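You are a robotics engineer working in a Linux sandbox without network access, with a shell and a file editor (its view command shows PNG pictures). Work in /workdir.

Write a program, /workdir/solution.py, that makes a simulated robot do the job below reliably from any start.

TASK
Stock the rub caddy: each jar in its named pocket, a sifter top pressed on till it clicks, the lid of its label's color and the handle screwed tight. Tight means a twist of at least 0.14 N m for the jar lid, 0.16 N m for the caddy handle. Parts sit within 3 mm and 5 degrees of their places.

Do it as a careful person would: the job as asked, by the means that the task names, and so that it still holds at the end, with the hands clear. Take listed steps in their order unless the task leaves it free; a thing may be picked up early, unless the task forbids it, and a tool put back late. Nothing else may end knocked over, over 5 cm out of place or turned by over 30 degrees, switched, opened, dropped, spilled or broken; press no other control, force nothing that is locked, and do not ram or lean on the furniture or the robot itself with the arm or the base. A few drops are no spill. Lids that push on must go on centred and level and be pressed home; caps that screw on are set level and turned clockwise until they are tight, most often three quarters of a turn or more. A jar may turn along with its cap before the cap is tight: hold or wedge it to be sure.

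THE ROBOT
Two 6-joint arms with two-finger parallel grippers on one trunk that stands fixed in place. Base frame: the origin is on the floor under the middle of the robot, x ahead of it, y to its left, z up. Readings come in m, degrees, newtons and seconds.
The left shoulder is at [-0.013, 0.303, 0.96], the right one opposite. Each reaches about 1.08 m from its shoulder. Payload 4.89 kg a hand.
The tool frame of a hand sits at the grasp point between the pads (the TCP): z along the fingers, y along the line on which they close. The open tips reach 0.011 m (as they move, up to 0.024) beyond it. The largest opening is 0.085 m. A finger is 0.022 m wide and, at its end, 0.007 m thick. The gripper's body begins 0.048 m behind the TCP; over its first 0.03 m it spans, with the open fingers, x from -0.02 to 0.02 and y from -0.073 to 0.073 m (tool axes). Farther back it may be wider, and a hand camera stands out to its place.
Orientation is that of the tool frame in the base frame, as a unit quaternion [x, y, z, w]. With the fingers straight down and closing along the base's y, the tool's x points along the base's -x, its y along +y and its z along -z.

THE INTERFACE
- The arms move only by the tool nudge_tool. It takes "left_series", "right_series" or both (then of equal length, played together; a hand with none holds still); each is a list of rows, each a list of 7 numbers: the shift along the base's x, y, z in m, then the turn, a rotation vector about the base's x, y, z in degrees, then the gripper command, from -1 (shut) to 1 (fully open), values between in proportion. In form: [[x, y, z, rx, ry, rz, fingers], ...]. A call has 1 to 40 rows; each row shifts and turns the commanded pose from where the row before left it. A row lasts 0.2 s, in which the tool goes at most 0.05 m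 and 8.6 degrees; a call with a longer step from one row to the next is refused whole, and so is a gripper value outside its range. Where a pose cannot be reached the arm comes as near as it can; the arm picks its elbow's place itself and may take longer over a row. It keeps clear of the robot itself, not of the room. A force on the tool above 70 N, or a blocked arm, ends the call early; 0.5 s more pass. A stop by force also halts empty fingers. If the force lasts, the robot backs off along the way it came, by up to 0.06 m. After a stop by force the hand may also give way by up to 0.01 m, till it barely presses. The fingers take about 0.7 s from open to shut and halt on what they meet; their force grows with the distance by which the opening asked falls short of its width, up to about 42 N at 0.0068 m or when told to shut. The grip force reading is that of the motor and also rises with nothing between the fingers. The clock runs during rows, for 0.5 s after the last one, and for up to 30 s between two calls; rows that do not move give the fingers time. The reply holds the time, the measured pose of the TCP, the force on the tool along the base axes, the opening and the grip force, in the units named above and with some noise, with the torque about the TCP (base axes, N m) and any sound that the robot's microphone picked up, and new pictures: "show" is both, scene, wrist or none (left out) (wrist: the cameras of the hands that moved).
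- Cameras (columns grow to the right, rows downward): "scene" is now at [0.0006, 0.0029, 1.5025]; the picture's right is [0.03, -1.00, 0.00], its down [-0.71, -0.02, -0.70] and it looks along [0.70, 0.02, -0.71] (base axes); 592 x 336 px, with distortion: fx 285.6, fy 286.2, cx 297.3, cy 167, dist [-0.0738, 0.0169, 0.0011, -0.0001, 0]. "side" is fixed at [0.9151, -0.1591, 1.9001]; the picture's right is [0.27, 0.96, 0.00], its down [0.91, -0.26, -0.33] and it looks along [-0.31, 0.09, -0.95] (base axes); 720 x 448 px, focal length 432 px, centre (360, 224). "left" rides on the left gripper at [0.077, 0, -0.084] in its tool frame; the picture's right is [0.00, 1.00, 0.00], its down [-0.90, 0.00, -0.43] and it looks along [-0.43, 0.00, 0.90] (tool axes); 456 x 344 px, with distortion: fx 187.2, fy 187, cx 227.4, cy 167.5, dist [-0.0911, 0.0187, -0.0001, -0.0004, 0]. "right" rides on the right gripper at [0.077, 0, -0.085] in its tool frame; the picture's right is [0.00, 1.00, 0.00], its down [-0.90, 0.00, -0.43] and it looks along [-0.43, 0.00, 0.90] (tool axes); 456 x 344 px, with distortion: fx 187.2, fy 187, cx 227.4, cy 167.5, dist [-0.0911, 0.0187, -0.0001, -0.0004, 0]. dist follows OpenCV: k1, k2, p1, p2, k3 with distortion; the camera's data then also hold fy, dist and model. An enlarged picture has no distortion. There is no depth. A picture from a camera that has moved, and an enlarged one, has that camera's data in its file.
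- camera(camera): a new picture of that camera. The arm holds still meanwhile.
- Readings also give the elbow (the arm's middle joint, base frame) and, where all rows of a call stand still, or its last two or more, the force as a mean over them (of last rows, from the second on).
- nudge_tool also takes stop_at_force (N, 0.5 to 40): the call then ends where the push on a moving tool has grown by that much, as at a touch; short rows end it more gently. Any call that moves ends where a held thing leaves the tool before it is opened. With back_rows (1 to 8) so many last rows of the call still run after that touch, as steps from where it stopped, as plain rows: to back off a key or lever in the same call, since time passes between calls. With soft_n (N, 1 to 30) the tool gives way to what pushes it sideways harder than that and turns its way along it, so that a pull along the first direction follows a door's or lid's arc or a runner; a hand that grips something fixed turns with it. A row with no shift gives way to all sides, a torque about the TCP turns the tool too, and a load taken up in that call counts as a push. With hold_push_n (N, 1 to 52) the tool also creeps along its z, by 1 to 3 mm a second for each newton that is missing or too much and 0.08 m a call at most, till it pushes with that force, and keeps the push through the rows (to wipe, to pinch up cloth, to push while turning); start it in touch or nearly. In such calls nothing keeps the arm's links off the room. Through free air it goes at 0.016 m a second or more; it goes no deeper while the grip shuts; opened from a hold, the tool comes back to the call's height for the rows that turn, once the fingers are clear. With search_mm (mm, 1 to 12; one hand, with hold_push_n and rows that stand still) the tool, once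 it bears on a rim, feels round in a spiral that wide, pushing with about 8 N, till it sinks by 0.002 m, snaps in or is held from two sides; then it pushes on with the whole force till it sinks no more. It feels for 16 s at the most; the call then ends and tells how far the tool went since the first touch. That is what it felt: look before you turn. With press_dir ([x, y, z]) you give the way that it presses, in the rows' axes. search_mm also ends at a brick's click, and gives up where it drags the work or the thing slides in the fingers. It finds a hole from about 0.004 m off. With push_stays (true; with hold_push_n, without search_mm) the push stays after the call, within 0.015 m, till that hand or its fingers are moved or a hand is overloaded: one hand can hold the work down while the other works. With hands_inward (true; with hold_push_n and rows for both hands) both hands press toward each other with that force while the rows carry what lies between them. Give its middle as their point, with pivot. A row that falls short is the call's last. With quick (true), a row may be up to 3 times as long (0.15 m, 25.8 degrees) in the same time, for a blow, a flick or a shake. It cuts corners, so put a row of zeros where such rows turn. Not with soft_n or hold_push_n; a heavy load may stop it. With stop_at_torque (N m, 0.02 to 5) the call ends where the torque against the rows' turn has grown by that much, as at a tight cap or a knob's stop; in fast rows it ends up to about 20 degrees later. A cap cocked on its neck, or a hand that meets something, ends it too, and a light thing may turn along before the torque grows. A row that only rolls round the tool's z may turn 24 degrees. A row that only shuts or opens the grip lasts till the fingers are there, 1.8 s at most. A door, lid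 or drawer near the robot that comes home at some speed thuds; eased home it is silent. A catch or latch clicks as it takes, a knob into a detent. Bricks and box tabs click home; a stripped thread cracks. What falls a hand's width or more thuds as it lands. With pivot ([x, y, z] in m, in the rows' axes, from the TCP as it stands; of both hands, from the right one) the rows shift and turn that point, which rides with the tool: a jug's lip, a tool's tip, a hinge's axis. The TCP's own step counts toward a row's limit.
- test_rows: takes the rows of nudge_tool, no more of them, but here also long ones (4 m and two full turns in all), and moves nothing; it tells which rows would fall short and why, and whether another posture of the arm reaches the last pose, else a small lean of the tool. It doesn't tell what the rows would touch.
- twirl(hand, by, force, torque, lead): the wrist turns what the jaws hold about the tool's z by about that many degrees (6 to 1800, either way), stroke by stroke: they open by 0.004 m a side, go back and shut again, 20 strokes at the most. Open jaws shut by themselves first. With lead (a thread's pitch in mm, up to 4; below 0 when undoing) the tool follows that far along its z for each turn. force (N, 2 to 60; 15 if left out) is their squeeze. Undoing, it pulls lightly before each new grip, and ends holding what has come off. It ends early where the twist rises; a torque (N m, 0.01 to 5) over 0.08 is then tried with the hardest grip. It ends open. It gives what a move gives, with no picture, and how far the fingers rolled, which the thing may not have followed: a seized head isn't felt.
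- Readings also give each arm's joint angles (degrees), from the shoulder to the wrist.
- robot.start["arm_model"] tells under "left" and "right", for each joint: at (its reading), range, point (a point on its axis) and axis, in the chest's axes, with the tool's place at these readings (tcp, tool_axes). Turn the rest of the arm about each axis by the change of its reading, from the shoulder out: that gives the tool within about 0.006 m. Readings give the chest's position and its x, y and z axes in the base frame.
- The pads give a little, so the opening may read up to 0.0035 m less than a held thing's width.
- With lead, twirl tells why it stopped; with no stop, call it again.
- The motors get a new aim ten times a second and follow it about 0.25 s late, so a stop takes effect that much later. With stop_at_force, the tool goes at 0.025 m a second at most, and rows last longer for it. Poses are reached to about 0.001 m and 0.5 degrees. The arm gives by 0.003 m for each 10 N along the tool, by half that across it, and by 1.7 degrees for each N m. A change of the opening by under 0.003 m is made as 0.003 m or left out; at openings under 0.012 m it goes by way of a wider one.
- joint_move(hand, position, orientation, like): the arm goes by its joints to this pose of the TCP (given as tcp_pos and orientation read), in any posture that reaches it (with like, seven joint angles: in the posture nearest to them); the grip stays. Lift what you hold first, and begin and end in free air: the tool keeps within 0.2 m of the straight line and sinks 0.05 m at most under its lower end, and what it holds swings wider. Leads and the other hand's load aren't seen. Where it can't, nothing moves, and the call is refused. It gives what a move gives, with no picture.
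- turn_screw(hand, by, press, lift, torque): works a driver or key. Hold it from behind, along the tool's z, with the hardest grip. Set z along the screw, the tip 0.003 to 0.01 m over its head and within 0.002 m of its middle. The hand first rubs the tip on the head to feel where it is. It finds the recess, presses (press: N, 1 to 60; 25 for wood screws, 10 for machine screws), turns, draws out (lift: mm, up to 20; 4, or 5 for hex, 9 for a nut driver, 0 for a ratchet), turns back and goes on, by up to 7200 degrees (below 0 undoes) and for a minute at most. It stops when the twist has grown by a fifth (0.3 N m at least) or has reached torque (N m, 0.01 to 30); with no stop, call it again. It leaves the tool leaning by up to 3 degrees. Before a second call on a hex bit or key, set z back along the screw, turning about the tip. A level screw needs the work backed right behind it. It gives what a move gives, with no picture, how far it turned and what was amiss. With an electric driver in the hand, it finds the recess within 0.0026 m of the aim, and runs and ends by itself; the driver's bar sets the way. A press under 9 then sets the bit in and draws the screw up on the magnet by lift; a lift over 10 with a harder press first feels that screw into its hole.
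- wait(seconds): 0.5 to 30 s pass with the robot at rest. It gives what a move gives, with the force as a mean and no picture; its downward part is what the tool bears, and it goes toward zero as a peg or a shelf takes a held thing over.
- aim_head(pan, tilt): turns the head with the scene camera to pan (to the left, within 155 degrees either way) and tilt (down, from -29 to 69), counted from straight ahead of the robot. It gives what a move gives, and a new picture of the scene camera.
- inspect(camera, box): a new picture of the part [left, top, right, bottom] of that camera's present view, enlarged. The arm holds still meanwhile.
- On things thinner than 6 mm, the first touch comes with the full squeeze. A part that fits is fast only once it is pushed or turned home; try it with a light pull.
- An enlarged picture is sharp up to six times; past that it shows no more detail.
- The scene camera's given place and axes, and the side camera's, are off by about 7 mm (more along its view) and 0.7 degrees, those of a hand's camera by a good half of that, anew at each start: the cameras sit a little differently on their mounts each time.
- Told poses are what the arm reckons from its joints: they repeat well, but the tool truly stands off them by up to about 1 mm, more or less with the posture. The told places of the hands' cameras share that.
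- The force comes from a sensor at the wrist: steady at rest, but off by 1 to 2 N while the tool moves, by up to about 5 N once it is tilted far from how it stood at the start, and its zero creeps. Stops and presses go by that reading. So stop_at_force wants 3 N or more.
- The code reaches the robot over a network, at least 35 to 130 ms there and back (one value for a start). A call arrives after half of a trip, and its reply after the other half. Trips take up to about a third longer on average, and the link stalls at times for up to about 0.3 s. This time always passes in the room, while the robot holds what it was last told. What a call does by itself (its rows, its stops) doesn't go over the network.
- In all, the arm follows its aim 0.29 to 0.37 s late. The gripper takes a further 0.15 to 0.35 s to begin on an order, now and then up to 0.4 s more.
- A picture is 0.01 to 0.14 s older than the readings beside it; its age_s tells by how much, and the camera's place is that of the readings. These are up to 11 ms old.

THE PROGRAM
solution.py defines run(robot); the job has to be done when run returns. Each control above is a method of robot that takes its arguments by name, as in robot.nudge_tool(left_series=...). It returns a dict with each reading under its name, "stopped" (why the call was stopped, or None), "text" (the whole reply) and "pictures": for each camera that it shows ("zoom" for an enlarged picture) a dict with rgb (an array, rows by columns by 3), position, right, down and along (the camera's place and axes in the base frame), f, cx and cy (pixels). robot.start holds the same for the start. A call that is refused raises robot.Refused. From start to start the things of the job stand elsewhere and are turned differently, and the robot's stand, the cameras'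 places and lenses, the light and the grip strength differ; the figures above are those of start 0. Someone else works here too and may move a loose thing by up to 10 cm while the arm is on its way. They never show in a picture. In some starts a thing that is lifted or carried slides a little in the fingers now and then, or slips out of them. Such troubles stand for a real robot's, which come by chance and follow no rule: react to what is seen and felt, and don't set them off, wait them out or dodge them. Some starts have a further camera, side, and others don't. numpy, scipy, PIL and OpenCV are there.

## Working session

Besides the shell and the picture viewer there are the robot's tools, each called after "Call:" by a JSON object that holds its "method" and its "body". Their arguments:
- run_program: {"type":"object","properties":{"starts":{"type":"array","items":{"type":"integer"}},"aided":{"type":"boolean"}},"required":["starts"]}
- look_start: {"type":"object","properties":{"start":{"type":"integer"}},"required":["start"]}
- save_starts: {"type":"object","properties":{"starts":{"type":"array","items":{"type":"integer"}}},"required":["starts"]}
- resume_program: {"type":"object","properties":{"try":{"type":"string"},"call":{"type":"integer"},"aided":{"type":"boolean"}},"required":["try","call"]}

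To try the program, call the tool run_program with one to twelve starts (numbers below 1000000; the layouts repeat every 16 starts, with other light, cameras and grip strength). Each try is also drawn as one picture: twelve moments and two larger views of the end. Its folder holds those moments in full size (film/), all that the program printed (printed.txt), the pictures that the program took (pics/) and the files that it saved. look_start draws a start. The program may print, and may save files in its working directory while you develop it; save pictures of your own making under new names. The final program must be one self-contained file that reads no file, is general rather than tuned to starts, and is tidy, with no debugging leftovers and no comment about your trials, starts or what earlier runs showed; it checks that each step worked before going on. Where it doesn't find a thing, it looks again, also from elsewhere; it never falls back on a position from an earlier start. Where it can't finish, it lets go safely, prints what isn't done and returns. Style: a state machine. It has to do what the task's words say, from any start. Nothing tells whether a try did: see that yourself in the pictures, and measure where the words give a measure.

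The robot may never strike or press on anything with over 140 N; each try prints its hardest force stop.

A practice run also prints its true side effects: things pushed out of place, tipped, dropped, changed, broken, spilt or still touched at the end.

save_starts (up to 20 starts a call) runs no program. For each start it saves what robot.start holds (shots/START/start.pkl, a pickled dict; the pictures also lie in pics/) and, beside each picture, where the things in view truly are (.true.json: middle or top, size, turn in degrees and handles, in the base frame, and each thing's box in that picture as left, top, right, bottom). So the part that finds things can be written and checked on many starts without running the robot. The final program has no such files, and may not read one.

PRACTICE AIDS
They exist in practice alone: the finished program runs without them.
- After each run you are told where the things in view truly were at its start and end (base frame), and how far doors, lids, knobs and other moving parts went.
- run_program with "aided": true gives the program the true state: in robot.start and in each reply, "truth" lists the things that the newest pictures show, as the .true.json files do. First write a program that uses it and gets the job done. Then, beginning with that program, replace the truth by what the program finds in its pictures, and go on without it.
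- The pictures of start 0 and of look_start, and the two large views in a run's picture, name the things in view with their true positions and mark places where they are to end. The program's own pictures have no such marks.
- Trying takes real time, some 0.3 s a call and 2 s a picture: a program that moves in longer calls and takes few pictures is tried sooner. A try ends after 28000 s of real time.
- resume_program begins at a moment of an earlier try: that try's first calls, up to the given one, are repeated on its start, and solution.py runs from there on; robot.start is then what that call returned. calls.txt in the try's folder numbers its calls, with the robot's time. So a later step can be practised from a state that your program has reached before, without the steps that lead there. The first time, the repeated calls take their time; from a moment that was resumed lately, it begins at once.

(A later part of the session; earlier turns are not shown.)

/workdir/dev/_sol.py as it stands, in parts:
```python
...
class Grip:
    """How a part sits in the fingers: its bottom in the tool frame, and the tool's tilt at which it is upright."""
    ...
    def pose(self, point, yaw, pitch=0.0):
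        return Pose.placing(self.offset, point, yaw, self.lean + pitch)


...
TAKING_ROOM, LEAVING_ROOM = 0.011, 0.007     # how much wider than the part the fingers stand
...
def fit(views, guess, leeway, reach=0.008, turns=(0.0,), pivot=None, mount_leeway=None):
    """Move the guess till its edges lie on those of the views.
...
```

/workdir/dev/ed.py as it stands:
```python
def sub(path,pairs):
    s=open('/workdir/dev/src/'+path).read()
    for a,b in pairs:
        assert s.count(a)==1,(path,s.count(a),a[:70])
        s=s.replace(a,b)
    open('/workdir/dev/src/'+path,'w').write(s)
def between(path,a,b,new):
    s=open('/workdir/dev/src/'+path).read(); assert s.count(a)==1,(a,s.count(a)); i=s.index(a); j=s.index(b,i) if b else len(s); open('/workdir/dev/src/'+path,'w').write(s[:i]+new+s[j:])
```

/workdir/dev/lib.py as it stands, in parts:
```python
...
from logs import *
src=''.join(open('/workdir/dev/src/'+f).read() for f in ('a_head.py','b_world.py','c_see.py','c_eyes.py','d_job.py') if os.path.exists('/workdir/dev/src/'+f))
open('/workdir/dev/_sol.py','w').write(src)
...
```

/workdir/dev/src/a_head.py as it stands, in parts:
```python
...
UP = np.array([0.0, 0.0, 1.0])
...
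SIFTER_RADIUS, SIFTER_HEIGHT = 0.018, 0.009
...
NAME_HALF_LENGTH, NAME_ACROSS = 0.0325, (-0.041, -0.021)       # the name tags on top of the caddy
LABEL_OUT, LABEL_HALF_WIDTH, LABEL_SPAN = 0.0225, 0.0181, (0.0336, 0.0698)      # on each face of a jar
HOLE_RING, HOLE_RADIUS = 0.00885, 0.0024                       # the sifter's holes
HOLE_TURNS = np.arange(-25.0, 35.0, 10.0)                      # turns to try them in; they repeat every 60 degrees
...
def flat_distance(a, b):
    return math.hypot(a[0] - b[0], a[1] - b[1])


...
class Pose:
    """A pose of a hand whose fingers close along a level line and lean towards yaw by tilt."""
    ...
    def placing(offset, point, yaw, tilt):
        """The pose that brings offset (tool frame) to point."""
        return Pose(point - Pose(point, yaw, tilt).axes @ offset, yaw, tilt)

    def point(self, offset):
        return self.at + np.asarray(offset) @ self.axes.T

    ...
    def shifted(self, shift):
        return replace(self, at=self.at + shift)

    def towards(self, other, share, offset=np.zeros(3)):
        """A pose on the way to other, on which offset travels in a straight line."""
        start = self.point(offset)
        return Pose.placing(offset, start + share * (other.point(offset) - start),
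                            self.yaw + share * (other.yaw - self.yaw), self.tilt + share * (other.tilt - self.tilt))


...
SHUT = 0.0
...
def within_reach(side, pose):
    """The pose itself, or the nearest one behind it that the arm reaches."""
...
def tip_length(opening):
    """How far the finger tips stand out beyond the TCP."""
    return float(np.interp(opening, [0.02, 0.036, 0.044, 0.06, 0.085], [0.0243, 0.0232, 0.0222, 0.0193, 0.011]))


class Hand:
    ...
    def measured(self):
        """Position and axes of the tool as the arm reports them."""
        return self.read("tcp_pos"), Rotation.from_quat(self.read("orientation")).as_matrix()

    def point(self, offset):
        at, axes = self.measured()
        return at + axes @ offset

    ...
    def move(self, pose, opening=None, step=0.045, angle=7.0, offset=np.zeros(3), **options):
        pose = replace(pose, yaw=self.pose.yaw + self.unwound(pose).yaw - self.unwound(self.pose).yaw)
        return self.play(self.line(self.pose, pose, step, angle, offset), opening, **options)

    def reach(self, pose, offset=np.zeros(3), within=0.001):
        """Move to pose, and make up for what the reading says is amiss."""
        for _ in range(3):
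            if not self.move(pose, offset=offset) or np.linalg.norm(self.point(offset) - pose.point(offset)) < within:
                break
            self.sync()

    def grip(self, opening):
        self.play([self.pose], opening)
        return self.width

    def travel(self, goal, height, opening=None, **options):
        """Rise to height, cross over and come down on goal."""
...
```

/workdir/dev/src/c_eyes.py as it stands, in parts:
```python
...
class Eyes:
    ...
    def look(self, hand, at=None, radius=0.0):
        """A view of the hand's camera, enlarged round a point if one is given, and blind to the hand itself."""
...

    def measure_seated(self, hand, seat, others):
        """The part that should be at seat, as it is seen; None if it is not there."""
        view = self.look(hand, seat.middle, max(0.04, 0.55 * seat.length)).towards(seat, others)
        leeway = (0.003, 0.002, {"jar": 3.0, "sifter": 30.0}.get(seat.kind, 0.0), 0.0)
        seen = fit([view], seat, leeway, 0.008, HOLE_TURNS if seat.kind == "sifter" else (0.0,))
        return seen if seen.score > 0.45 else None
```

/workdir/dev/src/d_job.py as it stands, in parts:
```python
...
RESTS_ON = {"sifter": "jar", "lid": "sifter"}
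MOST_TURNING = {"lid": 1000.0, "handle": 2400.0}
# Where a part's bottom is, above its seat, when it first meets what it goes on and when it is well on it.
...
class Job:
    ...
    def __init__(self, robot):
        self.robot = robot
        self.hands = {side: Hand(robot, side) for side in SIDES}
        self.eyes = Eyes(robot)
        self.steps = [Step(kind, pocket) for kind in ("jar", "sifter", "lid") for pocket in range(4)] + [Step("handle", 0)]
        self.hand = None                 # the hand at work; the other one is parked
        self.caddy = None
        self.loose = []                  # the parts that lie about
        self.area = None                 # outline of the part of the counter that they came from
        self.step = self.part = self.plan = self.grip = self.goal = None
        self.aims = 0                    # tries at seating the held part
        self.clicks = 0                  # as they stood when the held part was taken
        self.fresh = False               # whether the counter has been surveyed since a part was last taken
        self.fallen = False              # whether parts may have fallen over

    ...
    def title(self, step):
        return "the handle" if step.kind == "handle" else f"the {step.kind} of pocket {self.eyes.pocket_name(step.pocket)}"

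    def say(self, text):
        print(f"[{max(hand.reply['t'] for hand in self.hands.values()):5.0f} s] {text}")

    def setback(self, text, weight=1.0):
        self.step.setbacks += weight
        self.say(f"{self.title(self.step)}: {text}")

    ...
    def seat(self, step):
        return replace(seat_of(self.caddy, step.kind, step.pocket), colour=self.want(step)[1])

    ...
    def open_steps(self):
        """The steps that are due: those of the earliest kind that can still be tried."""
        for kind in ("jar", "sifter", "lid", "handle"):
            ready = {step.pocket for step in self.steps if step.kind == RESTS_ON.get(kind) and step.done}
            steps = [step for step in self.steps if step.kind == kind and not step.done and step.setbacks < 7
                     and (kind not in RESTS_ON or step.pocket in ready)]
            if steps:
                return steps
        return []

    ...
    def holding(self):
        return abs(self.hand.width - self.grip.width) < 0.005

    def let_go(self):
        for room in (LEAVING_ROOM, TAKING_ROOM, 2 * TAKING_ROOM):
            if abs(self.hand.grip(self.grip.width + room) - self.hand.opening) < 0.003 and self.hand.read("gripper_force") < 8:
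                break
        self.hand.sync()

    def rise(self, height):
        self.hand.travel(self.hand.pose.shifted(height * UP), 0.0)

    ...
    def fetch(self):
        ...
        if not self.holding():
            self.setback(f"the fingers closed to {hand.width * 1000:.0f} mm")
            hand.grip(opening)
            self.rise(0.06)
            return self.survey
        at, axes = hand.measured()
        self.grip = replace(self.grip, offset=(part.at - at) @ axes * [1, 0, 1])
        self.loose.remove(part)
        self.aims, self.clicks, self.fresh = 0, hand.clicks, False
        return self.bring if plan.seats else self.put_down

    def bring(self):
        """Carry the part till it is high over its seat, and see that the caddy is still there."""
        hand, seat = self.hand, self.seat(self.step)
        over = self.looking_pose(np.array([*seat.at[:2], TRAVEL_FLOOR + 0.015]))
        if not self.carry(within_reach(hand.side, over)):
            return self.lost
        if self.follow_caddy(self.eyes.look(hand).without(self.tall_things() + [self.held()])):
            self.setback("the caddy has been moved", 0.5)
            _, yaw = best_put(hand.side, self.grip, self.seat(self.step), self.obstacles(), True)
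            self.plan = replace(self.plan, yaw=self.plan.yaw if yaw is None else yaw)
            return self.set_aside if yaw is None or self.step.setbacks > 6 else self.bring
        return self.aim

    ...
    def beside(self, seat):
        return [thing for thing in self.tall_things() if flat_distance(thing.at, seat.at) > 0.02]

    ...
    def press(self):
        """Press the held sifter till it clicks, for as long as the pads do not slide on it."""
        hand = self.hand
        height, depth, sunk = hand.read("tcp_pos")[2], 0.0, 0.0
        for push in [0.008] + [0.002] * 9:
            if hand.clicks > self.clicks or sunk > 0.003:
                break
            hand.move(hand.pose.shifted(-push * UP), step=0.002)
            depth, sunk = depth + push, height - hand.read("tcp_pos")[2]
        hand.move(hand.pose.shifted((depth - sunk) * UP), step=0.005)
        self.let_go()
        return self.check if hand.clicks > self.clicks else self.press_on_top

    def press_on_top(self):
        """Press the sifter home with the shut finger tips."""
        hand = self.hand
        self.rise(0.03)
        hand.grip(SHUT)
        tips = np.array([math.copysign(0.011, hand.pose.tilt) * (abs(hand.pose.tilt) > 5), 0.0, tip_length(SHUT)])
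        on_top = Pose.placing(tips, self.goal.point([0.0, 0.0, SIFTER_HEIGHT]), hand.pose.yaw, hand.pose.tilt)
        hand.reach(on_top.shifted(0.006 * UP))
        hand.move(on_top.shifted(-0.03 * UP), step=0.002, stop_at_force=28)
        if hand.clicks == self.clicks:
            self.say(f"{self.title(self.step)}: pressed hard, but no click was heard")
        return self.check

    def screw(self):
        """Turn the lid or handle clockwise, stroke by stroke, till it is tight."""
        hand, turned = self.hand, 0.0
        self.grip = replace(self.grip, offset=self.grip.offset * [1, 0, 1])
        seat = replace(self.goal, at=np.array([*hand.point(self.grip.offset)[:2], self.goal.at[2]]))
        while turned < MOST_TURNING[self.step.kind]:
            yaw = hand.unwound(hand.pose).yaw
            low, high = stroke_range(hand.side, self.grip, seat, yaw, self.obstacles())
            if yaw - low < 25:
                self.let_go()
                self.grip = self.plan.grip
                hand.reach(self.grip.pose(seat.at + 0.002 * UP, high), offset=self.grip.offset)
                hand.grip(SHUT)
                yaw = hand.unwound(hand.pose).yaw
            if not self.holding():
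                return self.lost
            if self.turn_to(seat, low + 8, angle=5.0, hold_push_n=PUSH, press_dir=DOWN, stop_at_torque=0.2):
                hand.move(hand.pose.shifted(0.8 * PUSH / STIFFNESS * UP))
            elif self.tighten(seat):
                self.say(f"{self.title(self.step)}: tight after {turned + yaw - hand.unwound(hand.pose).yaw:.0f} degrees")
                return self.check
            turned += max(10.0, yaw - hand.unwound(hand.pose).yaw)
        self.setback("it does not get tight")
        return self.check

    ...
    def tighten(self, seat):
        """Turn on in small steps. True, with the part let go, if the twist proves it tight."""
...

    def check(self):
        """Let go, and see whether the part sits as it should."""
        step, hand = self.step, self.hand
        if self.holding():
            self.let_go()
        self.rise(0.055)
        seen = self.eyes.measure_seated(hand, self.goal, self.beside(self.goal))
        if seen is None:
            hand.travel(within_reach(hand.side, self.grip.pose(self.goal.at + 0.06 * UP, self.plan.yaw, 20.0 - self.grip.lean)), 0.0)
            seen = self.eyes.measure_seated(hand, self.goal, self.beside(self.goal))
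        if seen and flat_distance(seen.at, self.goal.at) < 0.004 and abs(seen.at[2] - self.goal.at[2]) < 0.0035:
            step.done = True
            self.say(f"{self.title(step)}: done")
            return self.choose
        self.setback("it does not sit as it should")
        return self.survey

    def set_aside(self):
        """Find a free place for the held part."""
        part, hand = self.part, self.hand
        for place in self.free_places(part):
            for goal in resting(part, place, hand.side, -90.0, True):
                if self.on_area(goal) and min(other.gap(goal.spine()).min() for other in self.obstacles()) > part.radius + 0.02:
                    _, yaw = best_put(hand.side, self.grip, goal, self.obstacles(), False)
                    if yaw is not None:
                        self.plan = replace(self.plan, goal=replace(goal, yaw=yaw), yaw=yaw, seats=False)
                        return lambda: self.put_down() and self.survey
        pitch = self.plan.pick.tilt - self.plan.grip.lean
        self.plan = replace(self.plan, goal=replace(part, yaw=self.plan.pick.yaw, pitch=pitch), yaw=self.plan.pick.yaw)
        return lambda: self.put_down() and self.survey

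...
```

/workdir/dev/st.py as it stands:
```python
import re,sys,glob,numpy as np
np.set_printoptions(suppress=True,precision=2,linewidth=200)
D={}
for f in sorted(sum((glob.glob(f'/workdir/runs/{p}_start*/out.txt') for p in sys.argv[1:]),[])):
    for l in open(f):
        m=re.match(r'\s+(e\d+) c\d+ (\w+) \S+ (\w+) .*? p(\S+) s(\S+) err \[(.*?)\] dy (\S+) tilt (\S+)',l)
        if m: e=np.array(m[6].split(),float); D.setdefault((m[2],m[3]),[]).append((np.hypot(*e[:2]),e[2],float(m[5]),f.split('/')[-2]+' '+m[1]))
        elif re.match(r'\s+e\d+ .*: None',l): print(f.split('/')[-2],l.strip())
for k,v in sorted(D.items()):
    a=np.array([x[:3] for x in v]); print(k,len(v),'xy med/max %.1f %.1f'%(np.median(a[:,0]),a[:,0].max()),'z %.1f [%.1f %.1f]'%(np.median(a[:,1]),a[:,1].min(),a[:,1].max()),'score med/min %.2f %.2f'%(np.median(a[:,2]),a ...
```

```bash
cd /workdir/dev; python - <<'E'
from ed import *
sub('a_head.py',[("0.0225, 0.0181, (0.0336, 0.0698)      #","0.0225, 0.01815, (0.0338, 0.0698)     #")])
sub('c_eyes.py',[('''    def measure_seated(self, hand, seat, others):
        """The part that should be at seat, as it is seen; None if it is not there."""
        view = self.look(hand, seat.middle, max(0.04, 0.55 * seat.length)).towards(seat, others)
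        leeway = (0.003, 0.002, {"jar": 3.0, "sifter": 30.0}.get(seat.kind, 0.0), 0.0)
        seen = fit([view], seat, leeway, 0.008, HOLE_TURNS if seat.kind == "sifter" else (0.0,))
        return seen if seen.score > 0.45 else None
''','''    def measure_seated(self, hand, seat, others):
        """The part that should be at seat, as it is seen; None if it is not there. A cap may sit askew."""
        view = self.look(hand, seat.middle, max(0.04, 0.55 * seat.length)).towards(seat, others)
        leeway = (0.003, 0.002, {"jar": 3.0, "sifter": 30.0}.get(seat.kind, 0.0))
        turns = HOLE_TURNS if seat.kind == "sifter" else (0.0,)
        seen = fit([view], seat, (*leeway, 0.0), 0.008, turns)
        if seat.kind in ("sifter", "lid") and seen.score < 0.9:
            askew = max((fit([view], replace(seat, yaw=hand.pose.yaw, pitch=pitch), (*leeway, 5.0), 0.008, turns)
                         for pitch in (-8.0, 8.0)), key=lambda thing: thing.score)
            seen = askew if askew.score > seen.score + 0.15 else seen
        return seen if seen.score > 0.45 else None
''')])
between('d_job.py','    def press_on_top(self):','    def screw(self):','''    def press_on_top(self):
        """Press the sifter home with the shut finger tips, provided that it sits level."""
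        hand = self.hand
        if not self.sits_well(self.look_at_seat()):
            return self.check
        hand.grip(SHUT)
        tips = np.array([math.copysign(0.011, hand.pose.tilt) * (abs(hand.pose.tilt) > 5), 0.0, tip_length(SHUT)])
        on_top = Pose.placing(tips, self.goal.point([0.0, 0.0, SIFTER_HEIGHT]), hand.pose.yaw, hand.pose.tilt)
        for force in (26, 33, 40):
            hand.reach(on_top.shifted(0.008 * UP))
            hand.move(on_top.shifted(-0.04 * UP), step=0.002, stop_at_force=force)
            if hand.clicks > self.clicks:
                return self.check
        self.say(f"{self.title(self.step)}: pressed hard, but no click was heard")
        return self.check

''')
between('d_job.py','    def check(self):','    def set_aside(self):','''    def look_at_seat(self):
        """Let go, draw back and measure the part on its seat; None if it is not there."""
        hand = self.hand
        if self.holding():
            self.let_go()
        self.rise(max(0.0, self.goal.at[2] + 0.055 - hand.point(self.grip.offset)[2]))
        seen = self.eyes.measure_seated(hand, self.goal, self.beside(self.goal))
        if seen is None:
            hand.travel(within_reach(hand.side, self.grip.pose(self.goal.at + 0.06 * UP, self.plan.yaw, 20.0 - self.grip.lean)), 0.0)
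            seen = self.eyes.measure_seated(hand, self.goal, self.beside(self.goal))
        return seen

    def sits_well(self, seen):
        return (seen is not None and flat_distance(seen.at, self.goal.at) < 0.004
                and abs(seen.at[2] - self.goal.at[2]) < 0.0035 and abs(seen.pitch) < 5.0)

    def check(self):
        """See whether the part sits as it should."""
        seen = self.look_at_seat()
        if self.sits_well(seen):
            self.step.done = True
            self.say(f"{self.title(self.step)}: done")
            return self.choose
        self.setback("it does not sit as it should")
        if seen is None or self.fast or self.step.setbacks >= MOST_SETBACKS:
            return self.survey
        self.part = replace(seen, yaw=self.hand.pose.yaw)
        return self.take_off

    def take_off(self):
        """Take a part that sits badly off its seat, to set it anew."""
        hand = self.hand
        pick = self.plan.grip.pose(self.part.at, self.part.yaw)
        hand.move(pick.shifted(0.035 * UP), opening=self.grip.width + TAKING_ROOM)
        hand.move(pick, step=0.005, stop_at_force=7)
        hand.grip(SHUT)
        at, axes = hand.measured()
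        self.grip = Grip((self.part.at - at) @ axes * [1, 0, 1], pick.tilt - self.part.pitch, self.grip.width)
        self.rise(0.03)
        return self.aim

''')
sub('d_job.py',[("step.setbacks < 7","step.setbacks < MOST_SETBACKS"),("or self.step.setbacks > 6 else","or self.step.setbacks >= MOST_SETBACKS else"),
("MOST_TURNING = {","MOST_SETBACKS = 7.0                  # a step is given up after so many\nMOST_TURNING = {"),
("""        self.clicks = 0                  # as they stood when the held part was taken
""","""        self.clicks = 0                  # as they stood when the held part was taken
        self.fast = False                # whether it has clicked or been screwed home
"""),
("self.aims, self.clicks, self.fresh = 0, hand.clicks, False","self.aims, self.clicks, self.fast, self.fresh = 0, hand.clicks, False, False"),
("""        self.let_go()
        return self.check if hand.clicks > self.clicks else self.press_on_top""","""        self.fast = hand.clicks > self.clicks
        return self.check if self.fast else self.press_on_top"""),
("""            if hand.clicks > self.clicks:
                return self.check
""","""            self.fast = hand.clicks > self.clicks
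            if self.fast:
                return self.check
"""),
("""            elif self.tighten(seat):
""","""            elif self.tighten(seat):
                self.fast = True
"""),
])
E
grep -n "def holding" -A3 src/d_job.py
```

```text
152:    def holding(self):
153-        return abs(self.hand.width - self.grip.width) < 0.005
154-
155-    def let_go(self):
```

```bash
cd /workdir/dev; cat > mk.sh <<'E'
#!/bin/bash
# mk.sh tail [until] [hookfile]
cd /workdir/dev/src; cat a_head.py b_world.py c_see.py c_eyes.py d_job.py e_$1.py > /workdir/solution.py; cd /workdir
[ -n "$2" ] && sed -i "s/^UNTIL=1e9/UNTIL=$2/" solution.py
[ -n "$3" ] && sed -i "/#HOOK/r /workdir/dev/$3" solution.py
python -c "import solution" && wc -l solution.py; python -m pyflakes solution.py 2>/dev/null
E
./mk.sh dev
```

```text
1875 solution.py
```

Call:
{"method": "run_program", "body": {"starts": [327,328,330,331,332,333,334,342], "aided": true}}

```text
start 327: the program ran to its end; ended at 939 s after 599 calls; force stops 0; side effects: none; picture: runs/026_start327/film.png
truly, at the start (base frame, m): rub caddy middle [0.7, -0.508, 0.935], turned -138.0 degrees; beef rub jar middle [0.278, -0.649, 0.958], turned -43.0 degrees; pork rub jar middle [0.666, -0.379, 0.958], turned 121.0 degrees; chicken rub jar middle [0.535, -0.732, 0.958], turned 72.0 degrees; lamb rub jar middle [0.677, -0.205, 0.958], turned 80.0 degrees; sifter top middle [0.483, -0.399, 0.914], turned -47.0 degrees; jar lid middle [0.355, -0.542, 0.92], turned -25.0 degrees; sifter top middle [0.746, -0.32, 0.914], turned 147.0 degrees; jar lid middle [0.605, -0.313, 0.92], turned 58.0 degrees; sifter top middle [0.567, -0.248, 0.915], turned -145.0 degrees; jar lid middle [0.448, -0.453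, 0.92], turned 48.0 degrees; sifter top middle [0.579, -0.46, 0.914], turned -123.0 degrees; jar lid middle [0.402, -0.769, 0.92], turned 172.0 degrees; caddy handle middle [0.488, -0.543, 0.925], turned -132.0 degrees; head of the pepper mill middle [0.22, -0.969, 1.053], turned to 0.0 degrees (shut 0.0, open 3600.0); empty pepper mill middle [0.22, -0.969, 0.969], turned -45.0 degrees
truly, at the end (base frame, m): rub caddy middle [0.698, -0.507, 0.935], turned -139.0 degrees; beef rub jar middle [0.805, -0.424, 0.97], turned -51.0 degrees; pork rub jar middle [0.746, -0.475, 0.97], turned 38.0 degrees; chicken rub jar middle [0.659, -0.551, 0.97], turned 39.0 degrees; lamb rub jar middle [0.6, -0.601, 0.97], turned 39.0 degrees; sifter top middle [0.6, -0.601, 1.017], turned -101.0 degrees; jar lid middle [0.805, -0.424, 1.015], turned -92.0 degrees; sifter top middle [0.659, -0.551, 1.017], turned 84.0 degrees; jar lid middle [0.746, -0.475, 1.015], turned -93.0 degrees; sifter top middle [0.746, -0.475, 1.017], turned 147.0 degrees; jar lid middle [0.659, -0.551, 1.015], turned -88.0 degrees; sifter top middle [0.805, -0.424, 1.017], turned -168.0 degrees; jar lid middle [0.6, -0.601, 1.015], turned 77.0 degrees; caddy handle middle [0.703, -0.513, 1.013], turned 140.0 degrees
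truly, parts that move: head of the pepper mill turns from 0 (shut) to 3600 (open) degrees: 0 at the start, 0 to 0 on the way, 0 at the end; cutlery drawer slides from 0 (shut) to 425 (open) mm: 0 at the start, 0 to 0 on the way, 0 at the end; dial turns from 0 (shut) to 355 (open) degrees: 0 at the start, 0 to 0 on the way, 0 at the end; corner drawer slides from 0 (shut) to 425 (open) mm: 0 at the start, 0 to 0 on the way, 0 at the end
[  654 s] the handle: stopped 13.8 mm above its seat
[  661 s] the handle: stopped 13.7 mm above its seat
[  667 s] the handle: stopped 14.0 mm above its seat
[  938 s] the caddy is stocked

start 328: the program ran to its end; ended at 841 s after 466 calls; force stops 0; side effects: none; picture: runs/026_start328/film.png
truly, at the start (base frame, m): rub caddy middle [0.618, 0.615, 0.935], turned -46.0 degrees; beef rub jar middle [0.832, 0.426, 0.958], turned -48.0 degrees; pork rub jar middle [0.483, 0.813, 0.958], turned -6.0 degrees; chicken rub jar middle [0.714, 0.228, 0.958], turned -19.0 degrees; lamb rub jar middle [0.216, 0.615, 0.958], turned 16.0 degrees; sifter top middle [0.29, 0.65, 0.914], turned -17.0 degrees; jar lid middle [0.355, 0.729, 0.92], turned -48.0 degrees; sifter top middle [0.427, 0.557, 0.914], turned -6.0 degrees; jar lid middle [0.505, 0.37, 0.92], turned 17.0 degrees; sifter top middle [0.672, 0.392, 0.914], turned 156.0 degrees; jar lid middle [0.621, 0.251, 0.92], turned 23.0 degrees; sifter top middle [0.418, 0.663, 0.914], turned 79.0 degrees; jar lid middle [0.363, 0.517, 0.92], turned -9.0 degrees; caddy handle middle [0.524, 0.466, 0.925], turned -47.0 degrees
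truly, at the end (base frame, m): rub caddy middle [0.617, 0.615, 0.935], turned -46.0 degrees; beef rub jar middle [0.529, 0.717, 0.97], turned -49.0 degrees; pork rub jar middle [0.582, 0.662, 0.97], turned -49.0 degrees; chicken rub jar middle [0.662, 0.578, 0.97], turned 41.0 degrees; lamb rub jar middle [0.716, 0.522, 0.97], turned 132.0 degrees; sifter top middle [0.716, 0.522, 1.017], turned 27.0 degrees; jar lid middle [0.529, 0.717, 1.015], turned -144.0 degrees; sifter top middle [0.529, 0.717, 1.017], turned 14.0 degrees; jar lid middle [0.582, 0.662, 1.015], turned -30.0 degrees; sifter top middle [0.662, 0.578, 1.017], turned -155.0 degrees; jar lid middle [0.662, 0.578, 1.015], turned -10.0 degrees; sifter top middle [0.582, 0.662, 1.017], turned 84.0 degrees; jar lid middle [0.716, 0.522, 1.015], turned -22.0 degrees; caddy handle middle [0.622, 0.62, 1.013], turned -134.0 degrees
truly, parts that move: cutlery drawer slides from 0 (shut) to 425 (open) mm: 0 at the start, 0 to 0 on the way, 0 at the end; head of the pepper mill turns from 0 (shut) to 3600 (open) degrees: 0 at the start, 0 to 0 on the way, 0 at the end; corner drawer slides from 0 (shut) to 425 (open) mm: 0 at the start, 0 to 0 on the way, 0 at the end; dial turns from 0 (shut) to 355 (open) degrees: 0 at the start, 0 to 0 on the way, 0 at the end
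[  841 s] the caddy is stocked

start 330: the program ran to its end; ended at 1001 s after 629 calls; force stops 0; side effects: none; picture: runs/026_start330/film.png
truly, at the start (base frame, m): rub caddy middle [0.871, -0.09, 0.935], turned -84.0 degrees; beef rub jar middle [0.799, -0.393, 0.958], turned -60.0 degrees; pork rub jar middle [0.896, 0.146, 0.958], turned 75.0 degrees; chicken rub jar middle [0.744, -0.318, 0.958], turned 82.0 degrees; lamb rub jar middle [0.64, 0.155, 0.958], turned 49.0 degrees; sifter top middle [0.74, 0.103, 0.914], turned -132.0 degrees; jar lid middle [0.625, -0.089, 0.92], turned -85.0 degrees; sifter top middle [0.755, -0.041, 0.914], turned 32.0 degrees; jar lid middle [0.812, 0.156, 0.92], turned 71.0 degrees; sifter top middle [0.599, -0.307, 0.914], turned -53.0 degrees; jar lid middle [0.62, -0.189, 0.92], turned 105.0 degrees; sifter top middle [0.761, -0.192, 0.914], turned -86.0 degrees; jar lid middle [0.75, -0.106, 0.92], turned 95.0 degrees; caddy handle middle [0.648, -0.427, 0.925], turned 112.0 degrees
truly, at the end (base frame, m): rub caddy middle [0.87, -0.09, 0.935], turned -85.0 degrees; beef rub jar middle [0.864, 0.045, 0.97], turned -87.0 degrees; pork rub jar middle [0.872, -0.032, 0.97], turned 93.0 degrees; chicken rub jar middle [0.883, -0.147, 0.97], turned 93.0 degrees; lamb rub jar middle [0.89, -0.224, 0.97], turned 3.0 degrees; sifter top middle [0.864, 0.045, 1.017], turned -151.0 degrees; jar lid middle [0.864, 0.045, 1.015], turned -136.0 degrees; sifter top middle [0.89, -0.224, 1.017], turned -2.0 degrees; jar lid middle [0.872, -0.032, 1.015], turned -48.0 degrees; sifter top middle [0.872, -0.032, 1.017], turned -70.0 degrees; jar lid middle [0.883, -0.147, 1.015], turned -5.0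 degrees; sifter top middle [0.883, -0.147, 1.017], turned -103.0 degrees; jar lid middle [0.89, -0.224, 1.015], turned -16.0 degrees; caddy handle middle [0.877, -0.09, 1.013], turned -166.0 degrees
truly, parts that move: corner drawer slides from 0 (shut) to 425 (open) mm: 0 at the start, 0 to 0 on the way, 0 at the end; head of the pepper mill turns from 0 (shut) to 3600 (open) degrees: 0 at the start, 0 to 0 on the way, 0 at the end; cutlery drawer slides from 0 (shut) to 425 (open) mm: 0 at the start, 0 to 0 on the way, 0 at the end; dial turns from 0 (shut) to 355 (open) degrees: 0 at the start, 0 to 0 on the way, 0 at the end
[ 1001 s] the caddy is stocked

start 331: the program ran to its end; ended at 850 s after 518 calls; force stops 0; side effects: none; picture: runs/026_start331/film.png
truly, at the start (base frame, m): rub caddy middle [0.935, -0.184, 0.935], turned 87.0 degrees; beef rub jar middle [0.665, -0.311, 0.958], turned -169.0 degrees; pork rub jar middle [0.806, 0.103, 0.958], turned -67.0 degrees; chicken rub jar middle [0.787, -0.12, 0.958], turned -160.0 degrees; lamb rub jar middle [0.678, 0.133, 0.958], turned 39.0 degrees; sifter top middle [0.902, 0.084, 0.914], turned 173.0 degrees; jar lid middle [0.66, -0.217, 0.92], turned -82.0 degrees; sifter top middle [0.818, 0.004, 0.914], turned 125.0 degrees; jar lid middle [0.714, 0.052, 0.92], turned -8.0 degrees; sifter top middle [0.848, 0.186, 0.914], turned -3.0 degrees; jar lid middle [0.851, -0.49, 0.92], turned -162.0 degrees; sifter top middle [0.816, -0.29, 0.914], turned -4.0 degrees; jar lid middle [0.681, -0.043, 0.92], turned 102.0 degrees; caddy handle middle [0.671, -0.145, 0.925], turned -34.0 degrees
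truly, at the end (base frame, m): rub caddy middle [0.937, -0.186, 0.935], turned 87.0 degrees; beef rub jar middle [0.922, -0.32, 0.97], turned 175.0 degrees; pork rub jar middle [0.927, -0.243, 0.97], turned -96.0 degrees; chicken rub jar middle [0.933, -0.128, 0.97], turned 175.0 degrees; lamb rub jar middle [0.937, -0.051, 0.97], turned -5.0 degrees; sifter top middle [0.937, -0.051, 1.017], turned 134.0 degrees; jar lid middle [0.922, -0.32, 1.015], turned 167.0 degrees; sifter top middle [0.922, -0.32, 1.017], turned 90.0 degrees; jar lid middle [0.927, -0.243, 1.015], turned -137.0 degrees; sifter top middle [0.933, -0.127, 1.017], turned -48.0 degrees; jar lid middle [0.933, -0.127, 1.015], turned 108.0 degrees; sifter top middle [0.927, -0.243, 1.017], turned -21.0 degrees; jar lid middle [0.937, -0.051, 1.015], turned -22.0 degrees; caddy handle middle [0.93, -0.185, 1.013], turned -177.0 degrees
truly, parts that move: dial turns from 0 (shut) to 355 (open) degrees: 0 at the start, 0 to 0 on the way, 0 at the end; corner drawer slides from 0 (shut) to 425 (open) mm: 0 at the start, 0 to 0 on the way, 0 at the end; head of the pepper mill turns from 0 (shut) to 3600 (open) degrees: 0 at the start, 0 to 0 on the way, 0 at the end; cutlery drawer slides from 0 (shut) to 425 (open) mm: 0 at the start, 0 to 0 on the way, 0 at the end
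[  850 s] the caddy is stocked

start 332: the program ran to its end; ended at 923 s after 538 calls; force stops 0; side effects: none; picture: runs/026_start332/film.png
truly, at the start (base frame, m): rub caddy middle [0.921, -0.149, 0.935], turned 89.0 degrees; beef rub jar middle [0.783, -0.509, 0.958], turned -96.0 degrees; pork rub jar middle [0.786, -0.114, 0.958], turned -142.0 degrees; chicken rub jar middle [0.67, -0.238, 0.958], turned -164.0 degrees; lamb rub jar middle [0.74, 0.098, 0.958], turned -163.0 degrees; sifter top middle [0.769, -0.2, 0.914], turned 34.0 degrees; jar lid middle [0.599, -0.172, 0.92], turned 97.0 degrees; sifter top middle [0.709, -0.139, 0.914], turned 8.0 degrees; jar lid middle [0.622, 0.009, 0.92], turned 11.0 degrees; sifter top middle [0.843, -0.379, 0.914], turned 77.0 degrees; jar lid middle [0.792, -0.273, 0.92], turned -74.0 degrees; sifter top middle [0.809, 0.015, 0.914], turned 173.0 degrees; jar lid middle [0.607, -0.063, 0.92], turned -111.0 degrees; caddy handle middle [0.677, -0.411, 0.925], turned 118.0 degrees
truly, at the end (base frame, m): rub caddy middle [0.924, -0.148, 0.935], turned 88.0 degrees; beef rub jar middle [0.911, -0.283, 0.97], turned -94.0 degrees; pork rub jar middle [0.914, -0.206, 0.97], turned 175.0 degrees; chicken rub jar middle [0.919, -0.09, 0.97], turned 176.0 degrees; lamb rub jar middle [0.922, -0.013, 0.97], turned 176.0 degrees; sifter top middle [0.922, -0.013, 1.017], turned 16.0 degrees; jar lid middle [0.911, -0.283, 1.015], turned -21.0 degrees; sifter top middle [0.919, -0.09, 1.017], turned -21.0 degrees; jar lid middle [0.914, -0.206, 1.015], turned -120.0 degrees; sifter top middle [0.914, -0.206, 1.017], turned 68.0 degrees; jar lid middle [0.919, -0.09, 1.015],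 turned -179.0 degrees; sifter top middle [0.911, -0.283, 1.017], turned 138.0 degrees; jar lid middle [0.922, -0.013, 1.015], turned 127.0 degrees; caddy handle middle [0.917, -0.148, 1.013], turned 149.0 degrees
truly, parts that move: dial turns from 0 (shut) to 355 (open) degrees: 0 at the start, 0 to 0 on the way, 0 at the end; corner drawer slides from 0 (shut) to 425 (open) mm: 0 at the start, 0 to 0 on the way, 0 at the end; head of the pepper mill turns from 0 (shut) to 3600 (open) degrees: 0 at the start, 0 to 0 on the way, 0 at the end; cutlery drawer slides from 0 (shut) to 425 (open) mm: 0 at the start, 0 to 0 on the way, 0 at the end
[  224 s] the sifter of pocket CHICKEN: stopped 6.9 mm above its seat
[  678 s] the handle: the part is not where it was
[  923 s] the caddy is stocked

start 333: the program ran to its end; ended at 894 s after 547 calls; force stops 0; side effects: none; picture: runs/026_start333/film.png
truly, at the start (base frame, m): rub caddy middle [0.87, -0.172, 0.935], turned -81.0 degrees; beef rub jar middle [0.795, -0.463, 0.958], turned 49.0 degrees; pork rub jar middle [0.75, 0.055, 0.958], turned 54.0 degrees; chicken rub jar middle [0.718, -0.525, 0.958], turned -77.0 degrees; lamb rub jar middle [0.607, 0.086, 0.958], turned -106.0 degrees; sifter top middle [0.701, -0.055, 0.914], turned -117.0 degrees; jar lid middle [0.69, -0.215, 0.92], turned 178.0 degrees; sifter top middle [0.938, 0.071, 0.914], turned -8.0 degrees; jar lid middle [0.618, -0.011, 0.92], turned 138.0 degrees; sifter top middle [0.742, -0.365, 0.914], turned -31.0 degrees; jar lid middle [0.583, -0.315, 0.92], turned -130.0 degrees; sifter top middle [0.702, -0.141, 0.914], turned 52.0 degrees; jar lid middle [0.596, -0.089, 0.92], turned -30.0 degrees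; caddy handle middle [0.68, -0.357, 0.925], turned 97.0 degrees
truly, at the end (base frame, m): rub caddy middle [0.868, -0.174, 0.935], turned -81.0 degrees; beef rub jar middle [0.854, -0.04, 0.97], turned 97.0 degrees; pork rub jar middle [0.866, -0.116, 0.97], turned 7.0 degrees; chicken rub jar middle [0.884, -0.23, 0.97], turned -83.0 degrees; lamb rub jar middle [0.896, -0.307, 0.97], turned -173.0 degrees; sifter top middle [0.866, -0.116, 1.017], turned -127.0 degrees; jar lid middle [0.854, -0.04, 1.015], turned 82.0 degrees; sifter top middle [0.896, -0.307, 1.017], turned -19.0 degrees; jar lid middle [0.866, -0.116, 1.015], turned 18.0 degrees; sifter top middle [0.854, -0.04, 1.017], turned -26.0 degrees; jar lid middle [0.884, -0.23, 1.015], turned 140.0 degrees; sifter top middle [0.884, -0.23, 1.017], turned 29.0 degrees; jar lid middle [0.896, -0.307, 1.015], turned -129.0 degrees; caddy handle middle [0.875, -0.173, 1.013], turned -167.0 degrees
truly, parts that move: corner drawer slides from 0 (shut) to 425 (open) mm: 0 at the start, 0 to 0 on the way, 0 at the end; dial turns from 0 (shut) to 355 (open) degrees: 0 at the start, 0 to 0 on the way, 0 at the end; head of the pepper mill turns from 0 (shut) to 3600 (open) degrees: 0 at the start, 0 to 0 on the way, 0 at the end; cutlery drawer slides from 0 (shut) to 425 (open) mm: 0 at the start, 0 to 0 on the way, 0 at the end
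[  362 s] the lid of pocket LAMB: the fingers closed to 0 mm
[  665 s] the handle: stopped 13.6 mm above its seat
[  672 s] the handle: stopped 12.8 mm above its seat
[  680 s] the handle: stopped 13.7 mm above its seat
[  894 s] the caddy is stocked

start 334: the program ran to its end; ended at 926 s after 588 calls; force stops 0; side effects: none; picture: runs/026_start334/film.png
truly, at the start (base frame, m): rub caddy middle [0.669, -0.582, 0.935], turned -127.0 degrees; beef rub jar middle [0.204, -0.768, 0.958], turned 101.0 degrees; pork rub jar middle [0.588, -0.425, 0.958], turned 117.0 degrees; chicken rub jar middle [0.222, -0.609, 0.958], turned 37.0 degrees; lamb rub jar middle [0.673, -0.353, 0.958], turned -119.0 degrees; sifter top middle [0.446, -0.608, 0.914], turned 117.0 degrees; jar lid middle [0.476, -0.391, 0.92], turned 168.0 degrees; sifter top middle [0.534, -0.558, 0.914], turned 150.0 degrees; jar lid middle [0.56, -0.246, 0.92], turned -151.0 degrees; sifter top middle [0.48, -0.52, 0.914], turned 138.0 degrees; jar lid middle [0.333, -0.667, 0.92], turned 161.0 degrees; sifter top middle [0.364, -0.545, 0.914], turned 109.0 degrees; jar lid middle [0.63, -0.199, 0.92], turned 102.0 degrees; caddy handle middle [0.431, -0.731, 0.925], turned -64.0 degrees; head of the pepper mill middle [0.184, -1.004, 1.053], turned to 0.0 degrees (shut 0.0, open 3600.0); empty pepper mill middle [0.184, -1.004, 0.969], turned -45.0 degrees
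truly, at the end (base frame, m): rub caddy middle [0.669, -0.582, 0.935], turned -128.0 degrees; beef rub jar middle [0.757, -0.48, 0.97], turned 140.0 degrees; pork rub jar middle [0.71, -0.541, 0.97], turned 50.0 degrees; chicken rub jar middle [0.639, -0.632, 0.97], turned -40.0 degrees; lamb rub jar middle [0.591, -0.693, 0.97], turned -130.0 degrees; sifter top middle [0.639, -0.632, 1.017], turned 97.0 degrees; jar lid middle [0.757, -0.48, 1.015], turned 30.0 degrees; sifter top middle [0.71, -0.541, 1.017], turned 123.0 degrees; jar lid middle [0.71, -0.541, 1.015], turned 62.0 degrees; sifter top middle [0.757, -0.48, 1.017], turned 115.0 degrees; jar lid middle [0.639, -0.632, 1.015], turned 79.0 degrees; sifter top middle [0.591, -0.693, 1.017], turned 43.0 degrees; jar lid middle [0.591, -0.693, 1.015], turned -53.0 degrees; caddy handle middle [0.674, -0.587, 1.013], turned 149.0 degrees
truly, parts that move: head of the pepper mill turns from 0 (shut) to 3600 (open) degrees: 0 at the start, 0 to 0 on the way, 0 at the end; cutlery drawer slides from 0 (shut) to 425 (open) mm: 0 at the start, 0 to 0 on the way, 0 at the end; corner drawer slides from 0 (shut) to 425 (open) mm: 0 at the start, 0 to 0 on the way, 0 at the end; dial turns from 0 (shut) to 355 (open) degrees: 0 at the start, 0 to 0 on the way, 0 at the end
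[  926 s] the caddy is stocked

start 342: the program ran to its end; ended at 1115 s after 630 calls; force stops 0; side effects: none; picture: runs/026_start342/film.png
truly, at the start (base frame, m): rub caddy middle [0.974, -0.056, 0.935], turned -101.0 degrees; beef rub jar middle [0.792, -0.168, 0.958], turned -9.0 degrees; pork rub jar middle [0.855, 0.177, 0.958], turned -105.0 degrees; chicken rub jar middle [0.723, -0.363, 0.958], turned 2.0 degrees; lamb rub jar middle [0.738, 0.166, 0.958], turned -166.0 degrees; sifter top middle [0.677, 0.012, 0.915], turned -88.0 degrees; jar lid middle [0.739, 0.03, 0.92], turned 173.0 degrees; sifter top middle [0.723, -0.167, 0.914], turned 142.0 degrees; jar lid middle [0.811, 0.055, 0.92], turned -69.0 degrees; sifter top middle [0.847, -0.099, 0.914], turned 48.0 degrees; jar lid middle [0.955, -0.288, 0.92], turned 58.0 degrees; sifter top middle [0.695, -0.286, 0.914], turned 0.0 degrees; jar lid middle [0.765, -0.087, 0.92], turned -90.0 degrees; caddy handle middle [0.744, -0.23, 0.925], turned -174.0 degrees
truly, at the end (base frame, m): rub caddy middle [0.974, -0.056, 0.935], turned -102.0 degrees; beef rub jar middle [1.009, 0.075, 0.97], turned -14.0 degrees; pork rub jar middle [0.993, 0.0, 0.97], turned -104.0 degrees; chicken rub jar middle [0.968, -0.114, 0.97], turned -14.0 degrees; lamb rub jar middle [0.952, -0.189, 0.97], turned 166.0 degrees; sifter top middle [0.993, 0.0, 1.017], turned -74.0 degrees; jar lid middle [1.009, 0.075, 1.015], turned 97.0 degrees; sifter top middle [1.009, 0.075, 1.017], turned 167.0 degrees; jar lid middle [0.993, 0.0, 1.015], turned -150.0 degrees; sifter top middle [0.968, -0.114, 1.017], turned 24.0 degrees; jar lid middle [0.968, -0.114, 1.015], turned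 -41.0 degrees; sifter top middle [0.952, -0.189, 1.017], turned 51.0 degrees; jar lid middle [0.952, -0.189, 1.015], turned 135.0 degrees; caddy handle middle [0.981, -0.057, 1.013], turned -170.0 degrees
truly, parts that move: cutlery drawer slides from 0 (shut) to 425 (open) mm: 0 at the start, 0 to 0 on the way, 0 at the end; corner drawer slides from 0 (shut) to 425 (open) mm: 0 at the start, 0 to 0 on the way, 0 at the end; head of the pepper mill turns from 0 (shut) to 3600 (open) degrees: 0 at the start, 0 to 0 on the way, 0 at the end; dial turns from 0 (shut) to 355 (open) degrees: 0 at the start, 0 to 0 on the way, 0 at the end
[  555 s] the lid of pocket BEEF: stopped 13.4 mm above its seat
[  818 s] the handle: stopped 13.8 mm above its seat
[ 1115 s] the caddy is stocked
```

```bash
cd /workdir; python dev/st.py 026; for s in 327 333 342; do echo == $s; grep -E "measure_grip.*handle|measure_caddy|the handle" runs/026_start$s/out.txt | tail -n +5 | cut -c1-160; done; grep -h twist runs/026_*/out.txt | awk '{printf "%s/%s ", $(NF-2),$NF}'
```

```text
026_start332 e070 c425 measure 0.2s: None
026_start334 e066 c391 measure_seated 0.0s: None
('caddy_from_head', 'caddy') 8 xy med/max 14.5 23.4 z 0.0 [0.0 0.0] score med/min 0.88 0.72 | worst 026_start342 e001 | low 026_start332 e001
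('caddy_near', 'caddy') 8 xy med/max 2.8 5.0 z 0.0 [0.0 0.0] score med/min 0.78 0.62 | worst 026_start332 e002 | low 026_start332 e002
('calibrate', 'caddy') 10 xy med/max 1.2 2.1 z 0.0 [0.0 0.0] score med/min 0.89 0.79 | worst 026_start333 e003 | low 026_start332 e003
('measure', 'handle') 9 xy med/max 0.8 1.7 z 2.0 [-0.4 2.6] score med/min 1.00 0.84 | worst 026_start342 e074 | low 026_start334 e069
('measure', 'jar') 32 xy med/max 0.9 2.1 z 0.5 [0.5 0.5] score med/min 1.00 0.94 | worst 026_start342 e024 | low 026_start342 e009
('measure', 'lid') 33 xy med/max 1.0 2.4 z 0.0 [0.0 0.0] score med/min 1.00 0.97 | worst 026_start342 e066 | low 026_start328 e063
('measure', 'sifter') 32 xy med/max 0.9 2.0 z 0.5 [-0.5 0.5] score med/min 1.00 0.94 | worst 026_start342 e034 | low 026_start342 e044
('measure_caddy', 'caddy') 47 xy med/max 1.4 2.1 z 0.0 [-1.2 1.1] score med/min 0.88 0.70 | worst 026_start332 e010 | low 026_start331 e015
('measure_grip', 'handle') 16 xy med/max 1.2 1.9 z 0.2 [-0.7 1.0] score med/min 0.99 0.92 | worst 026_start333 e080 | low 026_start342 e072
('measure_grip', 'jar') 32 xy med/max 1.1 2.0 z -0.3 [-1.9 0.7] score med/min 0.98 0.81 | worst 026_start333 e014 | low 026_start333 e019
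('measure_grip', 'lid') 33 xy med/max 1.2 2.9 z 0.0 [-1.7 0.8] score med/min 1.00 0.90 | worst 026_start342 e062 | low 026_start330 e061
('measure_grip', 'sifter') 33 xy med/max 1.0 2.2 z 0.2 [-1.4 1.1] score med/min 0.99 0.86 | worst 026_start333 e034 | low 026_start328 e039
('measure_seated', 'handle') 8 xy med/max 1.0 1.8 z 0.1 [-0.9 0.9] score med/min 0.95 0.63 | worst 026_start327 e077 | low 026_start332 e078
('measure_seated', 'jar') 65 xy med/max 0.9 1.9 z 0.4 [-1.1 1.5] score med/min 1.00 0.96 | worst 026_start333 e021 | low 026_start331 e045
('measure_seated', 'lid') 32 xy med/max 0.9 2.5 z -0.1 [-1.7 0.5] score med/min 0.99 0.72 | worst 026_start332 e068 | low 026_start328 e056
('measure_seated', 'sifter') 66 xy med/max 1.0 2.2 z -0.3 [-1.8 0.4] score med/min 1.00 0.98 | worst 026_start333 e070 | low 026_start328 e031
== 327
  e069 c417 measure_grip 0.3s: handle  [ 702. -513.  975.] y-48 p-1.1 s1.00 err [-1.   0.7  0.2] dy 0.0 tilt 1 d [-0.2 -0.7  0.5]
  e070 c419 measure_caddy 0.5s: caddy  [ 697. -507.  910.] y221 p0.0 s0.86 err [-1.8  0.3  0.3] dy 0.1 tilt 0
[  654 s] the handle: stopped 13.8 mm above its seat
  e071 c427 measure_grip 0.3s: handle  [ 701. -512.  974.] y-48 p-0.0 s1.00 err [-1.8 -0.2  0.6] dy 0.0 tilt 0 d [ 0.1 -0.2 -0.3]
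  e072 c429 measure_caddy 0.5s: caddy  [ 697. -507.  910.] y221 p0.0 s0.88 err [-2.   0.3  0.5] dy 0.0 tilt 0
[  661 s] the handle: stopped 13.7 mm above its seat
  e073 c436 measure_grip 0.3s: handle  [ 702. -512.  974.] y-48 p0.1 s1.00 err [-1.2 -0.1  0.4] dy 0.0 tilt 1 d [ 0.3  0.2 -0.4]
  e074 c438 measure_caddy 0.5s: caddy  [ 697. -507.  910.] y221 p0.0 s0.88 err [-2.   0.2  0.4] dy 0.1 tilt 0
[  667 s] the handle: stopped 14.0 mm above its seat
  e075 c444 measure_grip 0.3s: handle  [ 702. -513.  974.] y-48 p-0.4 s1.00 err [-1.4 -0.1  0.1] dy 0.0 tilt 0 d [ 0.4 -0.2  0.3]
  e076 c446 measure_caddy 0.5s: caddy  [ 697. -507.  910.] y221 p0.0 s0.88 err [-1.9  0.2  0.4] dy 0.0 tilt 0
[  932 s] the handle: tight after 1435 degrees
[  934 s] the handle: done
== 333
  e074 c422 measure_grip 0.3s: handle  [ 877. -173.  973.] y9 p-0.6 s0.98 err [-0.1 -1.6  0.2] dy 0.0 tilt 1 d [ 0.3 -0.1  0.6]
  e075 c424 measure_caddy 0.5s: caddy  [ 868. -173.  911.] y279 p0.0 s0.89 err [-0.5 -1.5  0.9] dy 0.5 tilt 0
[  665 s] the handle: stopped 13.6 mm above its seat
  e076 c432 measure_grip 0.3s: handle  [ 875. -173.  974.] y9 p-0.9 s0.98 err [-0. -1. -0.] dy 0.0 tilt 1 d [ 0.8 -0.   0.1]
  e077 c434 measure_caddy 0.5s: caddy  [ 868. -173.  910.] y279 p0.0 s0.91 err [-0.6 -1.3  0.4] dy 0.5 tilt 0
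[  672 s] the handle: stopped 12.8 mm above its seat
  e078 c442 measure_grip 0.3s: handle  [ 876. -173.  974.] y9 p0.5 s0.98 err [-0.5 -1.  -0.2] dy 0.0 tilt 1 d [-0.8 -0.7  0.7]
  e079 c444 measure_caddy 0.5s: caddy  [ 869. -174.  910.] y280 p0.0 s0.87 err [-0.3 -1.5  0.3] dy 0.5 tilt 0
[  680 s] the handle: stopped 13.7 mm above its seat
  e080 c452 measure_grip 0.3s: handle  [ 874. -173.  974.] y9 p-0.7 s0.98 err [-0.2 -1.9  0.1] dy 0.0 tilt 1 d [ 0.4  0.1 -0.4]
  e081 c454 measure_caddy 0.5s: caddy  [ 868. -174.  910.] y279 p0.0 s0.91 err [-0.7 -1.6  0.4] dy 0.5 tilt 0
[  887 s] the handle: tight after 1473 degrees
[  889 s] the handle: done
== 342
  e072 c472 measure_grip 0.3s: handle  [ 861. -149.  950.] y113 p-89.7 s0.92 err [0.1 0.7 0.2] dy 0.0 tilt 90 d [-0.4 -0.4  0.1]
  e075 c487 measure_grip 0.3s: handle  [981. -58. 974.] y-11 p-1.2 s0.92 err [0.5 0.5 1. ] dy 0.0 tilt 1 d [-0.3  0.2  0.3]
  e076 c489 measure_caddy 0.5s: caddy  [973. -55. 911.] y258 p0.0 s0.85 err [-1.4  0.7  1. ] dy -0.1 tilt 0
[  818 s] the handle: stopped 13.8 mm above its seat
  e077 c497 measure_grip 0.3s: handle  [979. -57. 973.] y-11 p-0.3 s0.92 err [0.1 0.5 0.8] dy 0.0 tilt 1 d [ 0.1 -0.3  0.1]
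  e078 c499 measure_caddy 0.5s: caddy  [973. -55. 911.] y258 p0.0 s0.90 err [-1.4  0.8  1.1] dy -0.1 tilt 0
[ 1108 s] the handle: tight after 1447 degrees
[ 1110 s] the handle: done
0.38/0.35 0.36/0.24 0.72/0.71 0.37/0.36 0.45/0.41 0.49/0.39 0.65/0.57 0.60/0.61 0.34/0.33 0.33/0.26 0.44/0.27 0.31/0.29 0.46/0.42 0.48/0.53 0.37/0.33 0.40/0.22 0.41/0.25 0.45/0.48 0.76/0.68 0.51/0.46 0.60/0.62 0.59/0.29 0.31/0.28 0.73/0.72 0.42/0.39 0.44/0.42 0.73/0.47 0.31/0.29 0.43/0.40 0.51/0.47 0.33/0.32 0.63/0.31 0.66/0.60 0.50/0.48 0.32/0.25 0.35/0.36 0.33/0.18 0.55/0.26 0.31/0.23 0.70/0.74 0.32/0.27 0.83/0.87 0.92/0.85 0.36/0.16 0.39/0.18 0.50/0.23 0.60/0.29 
```

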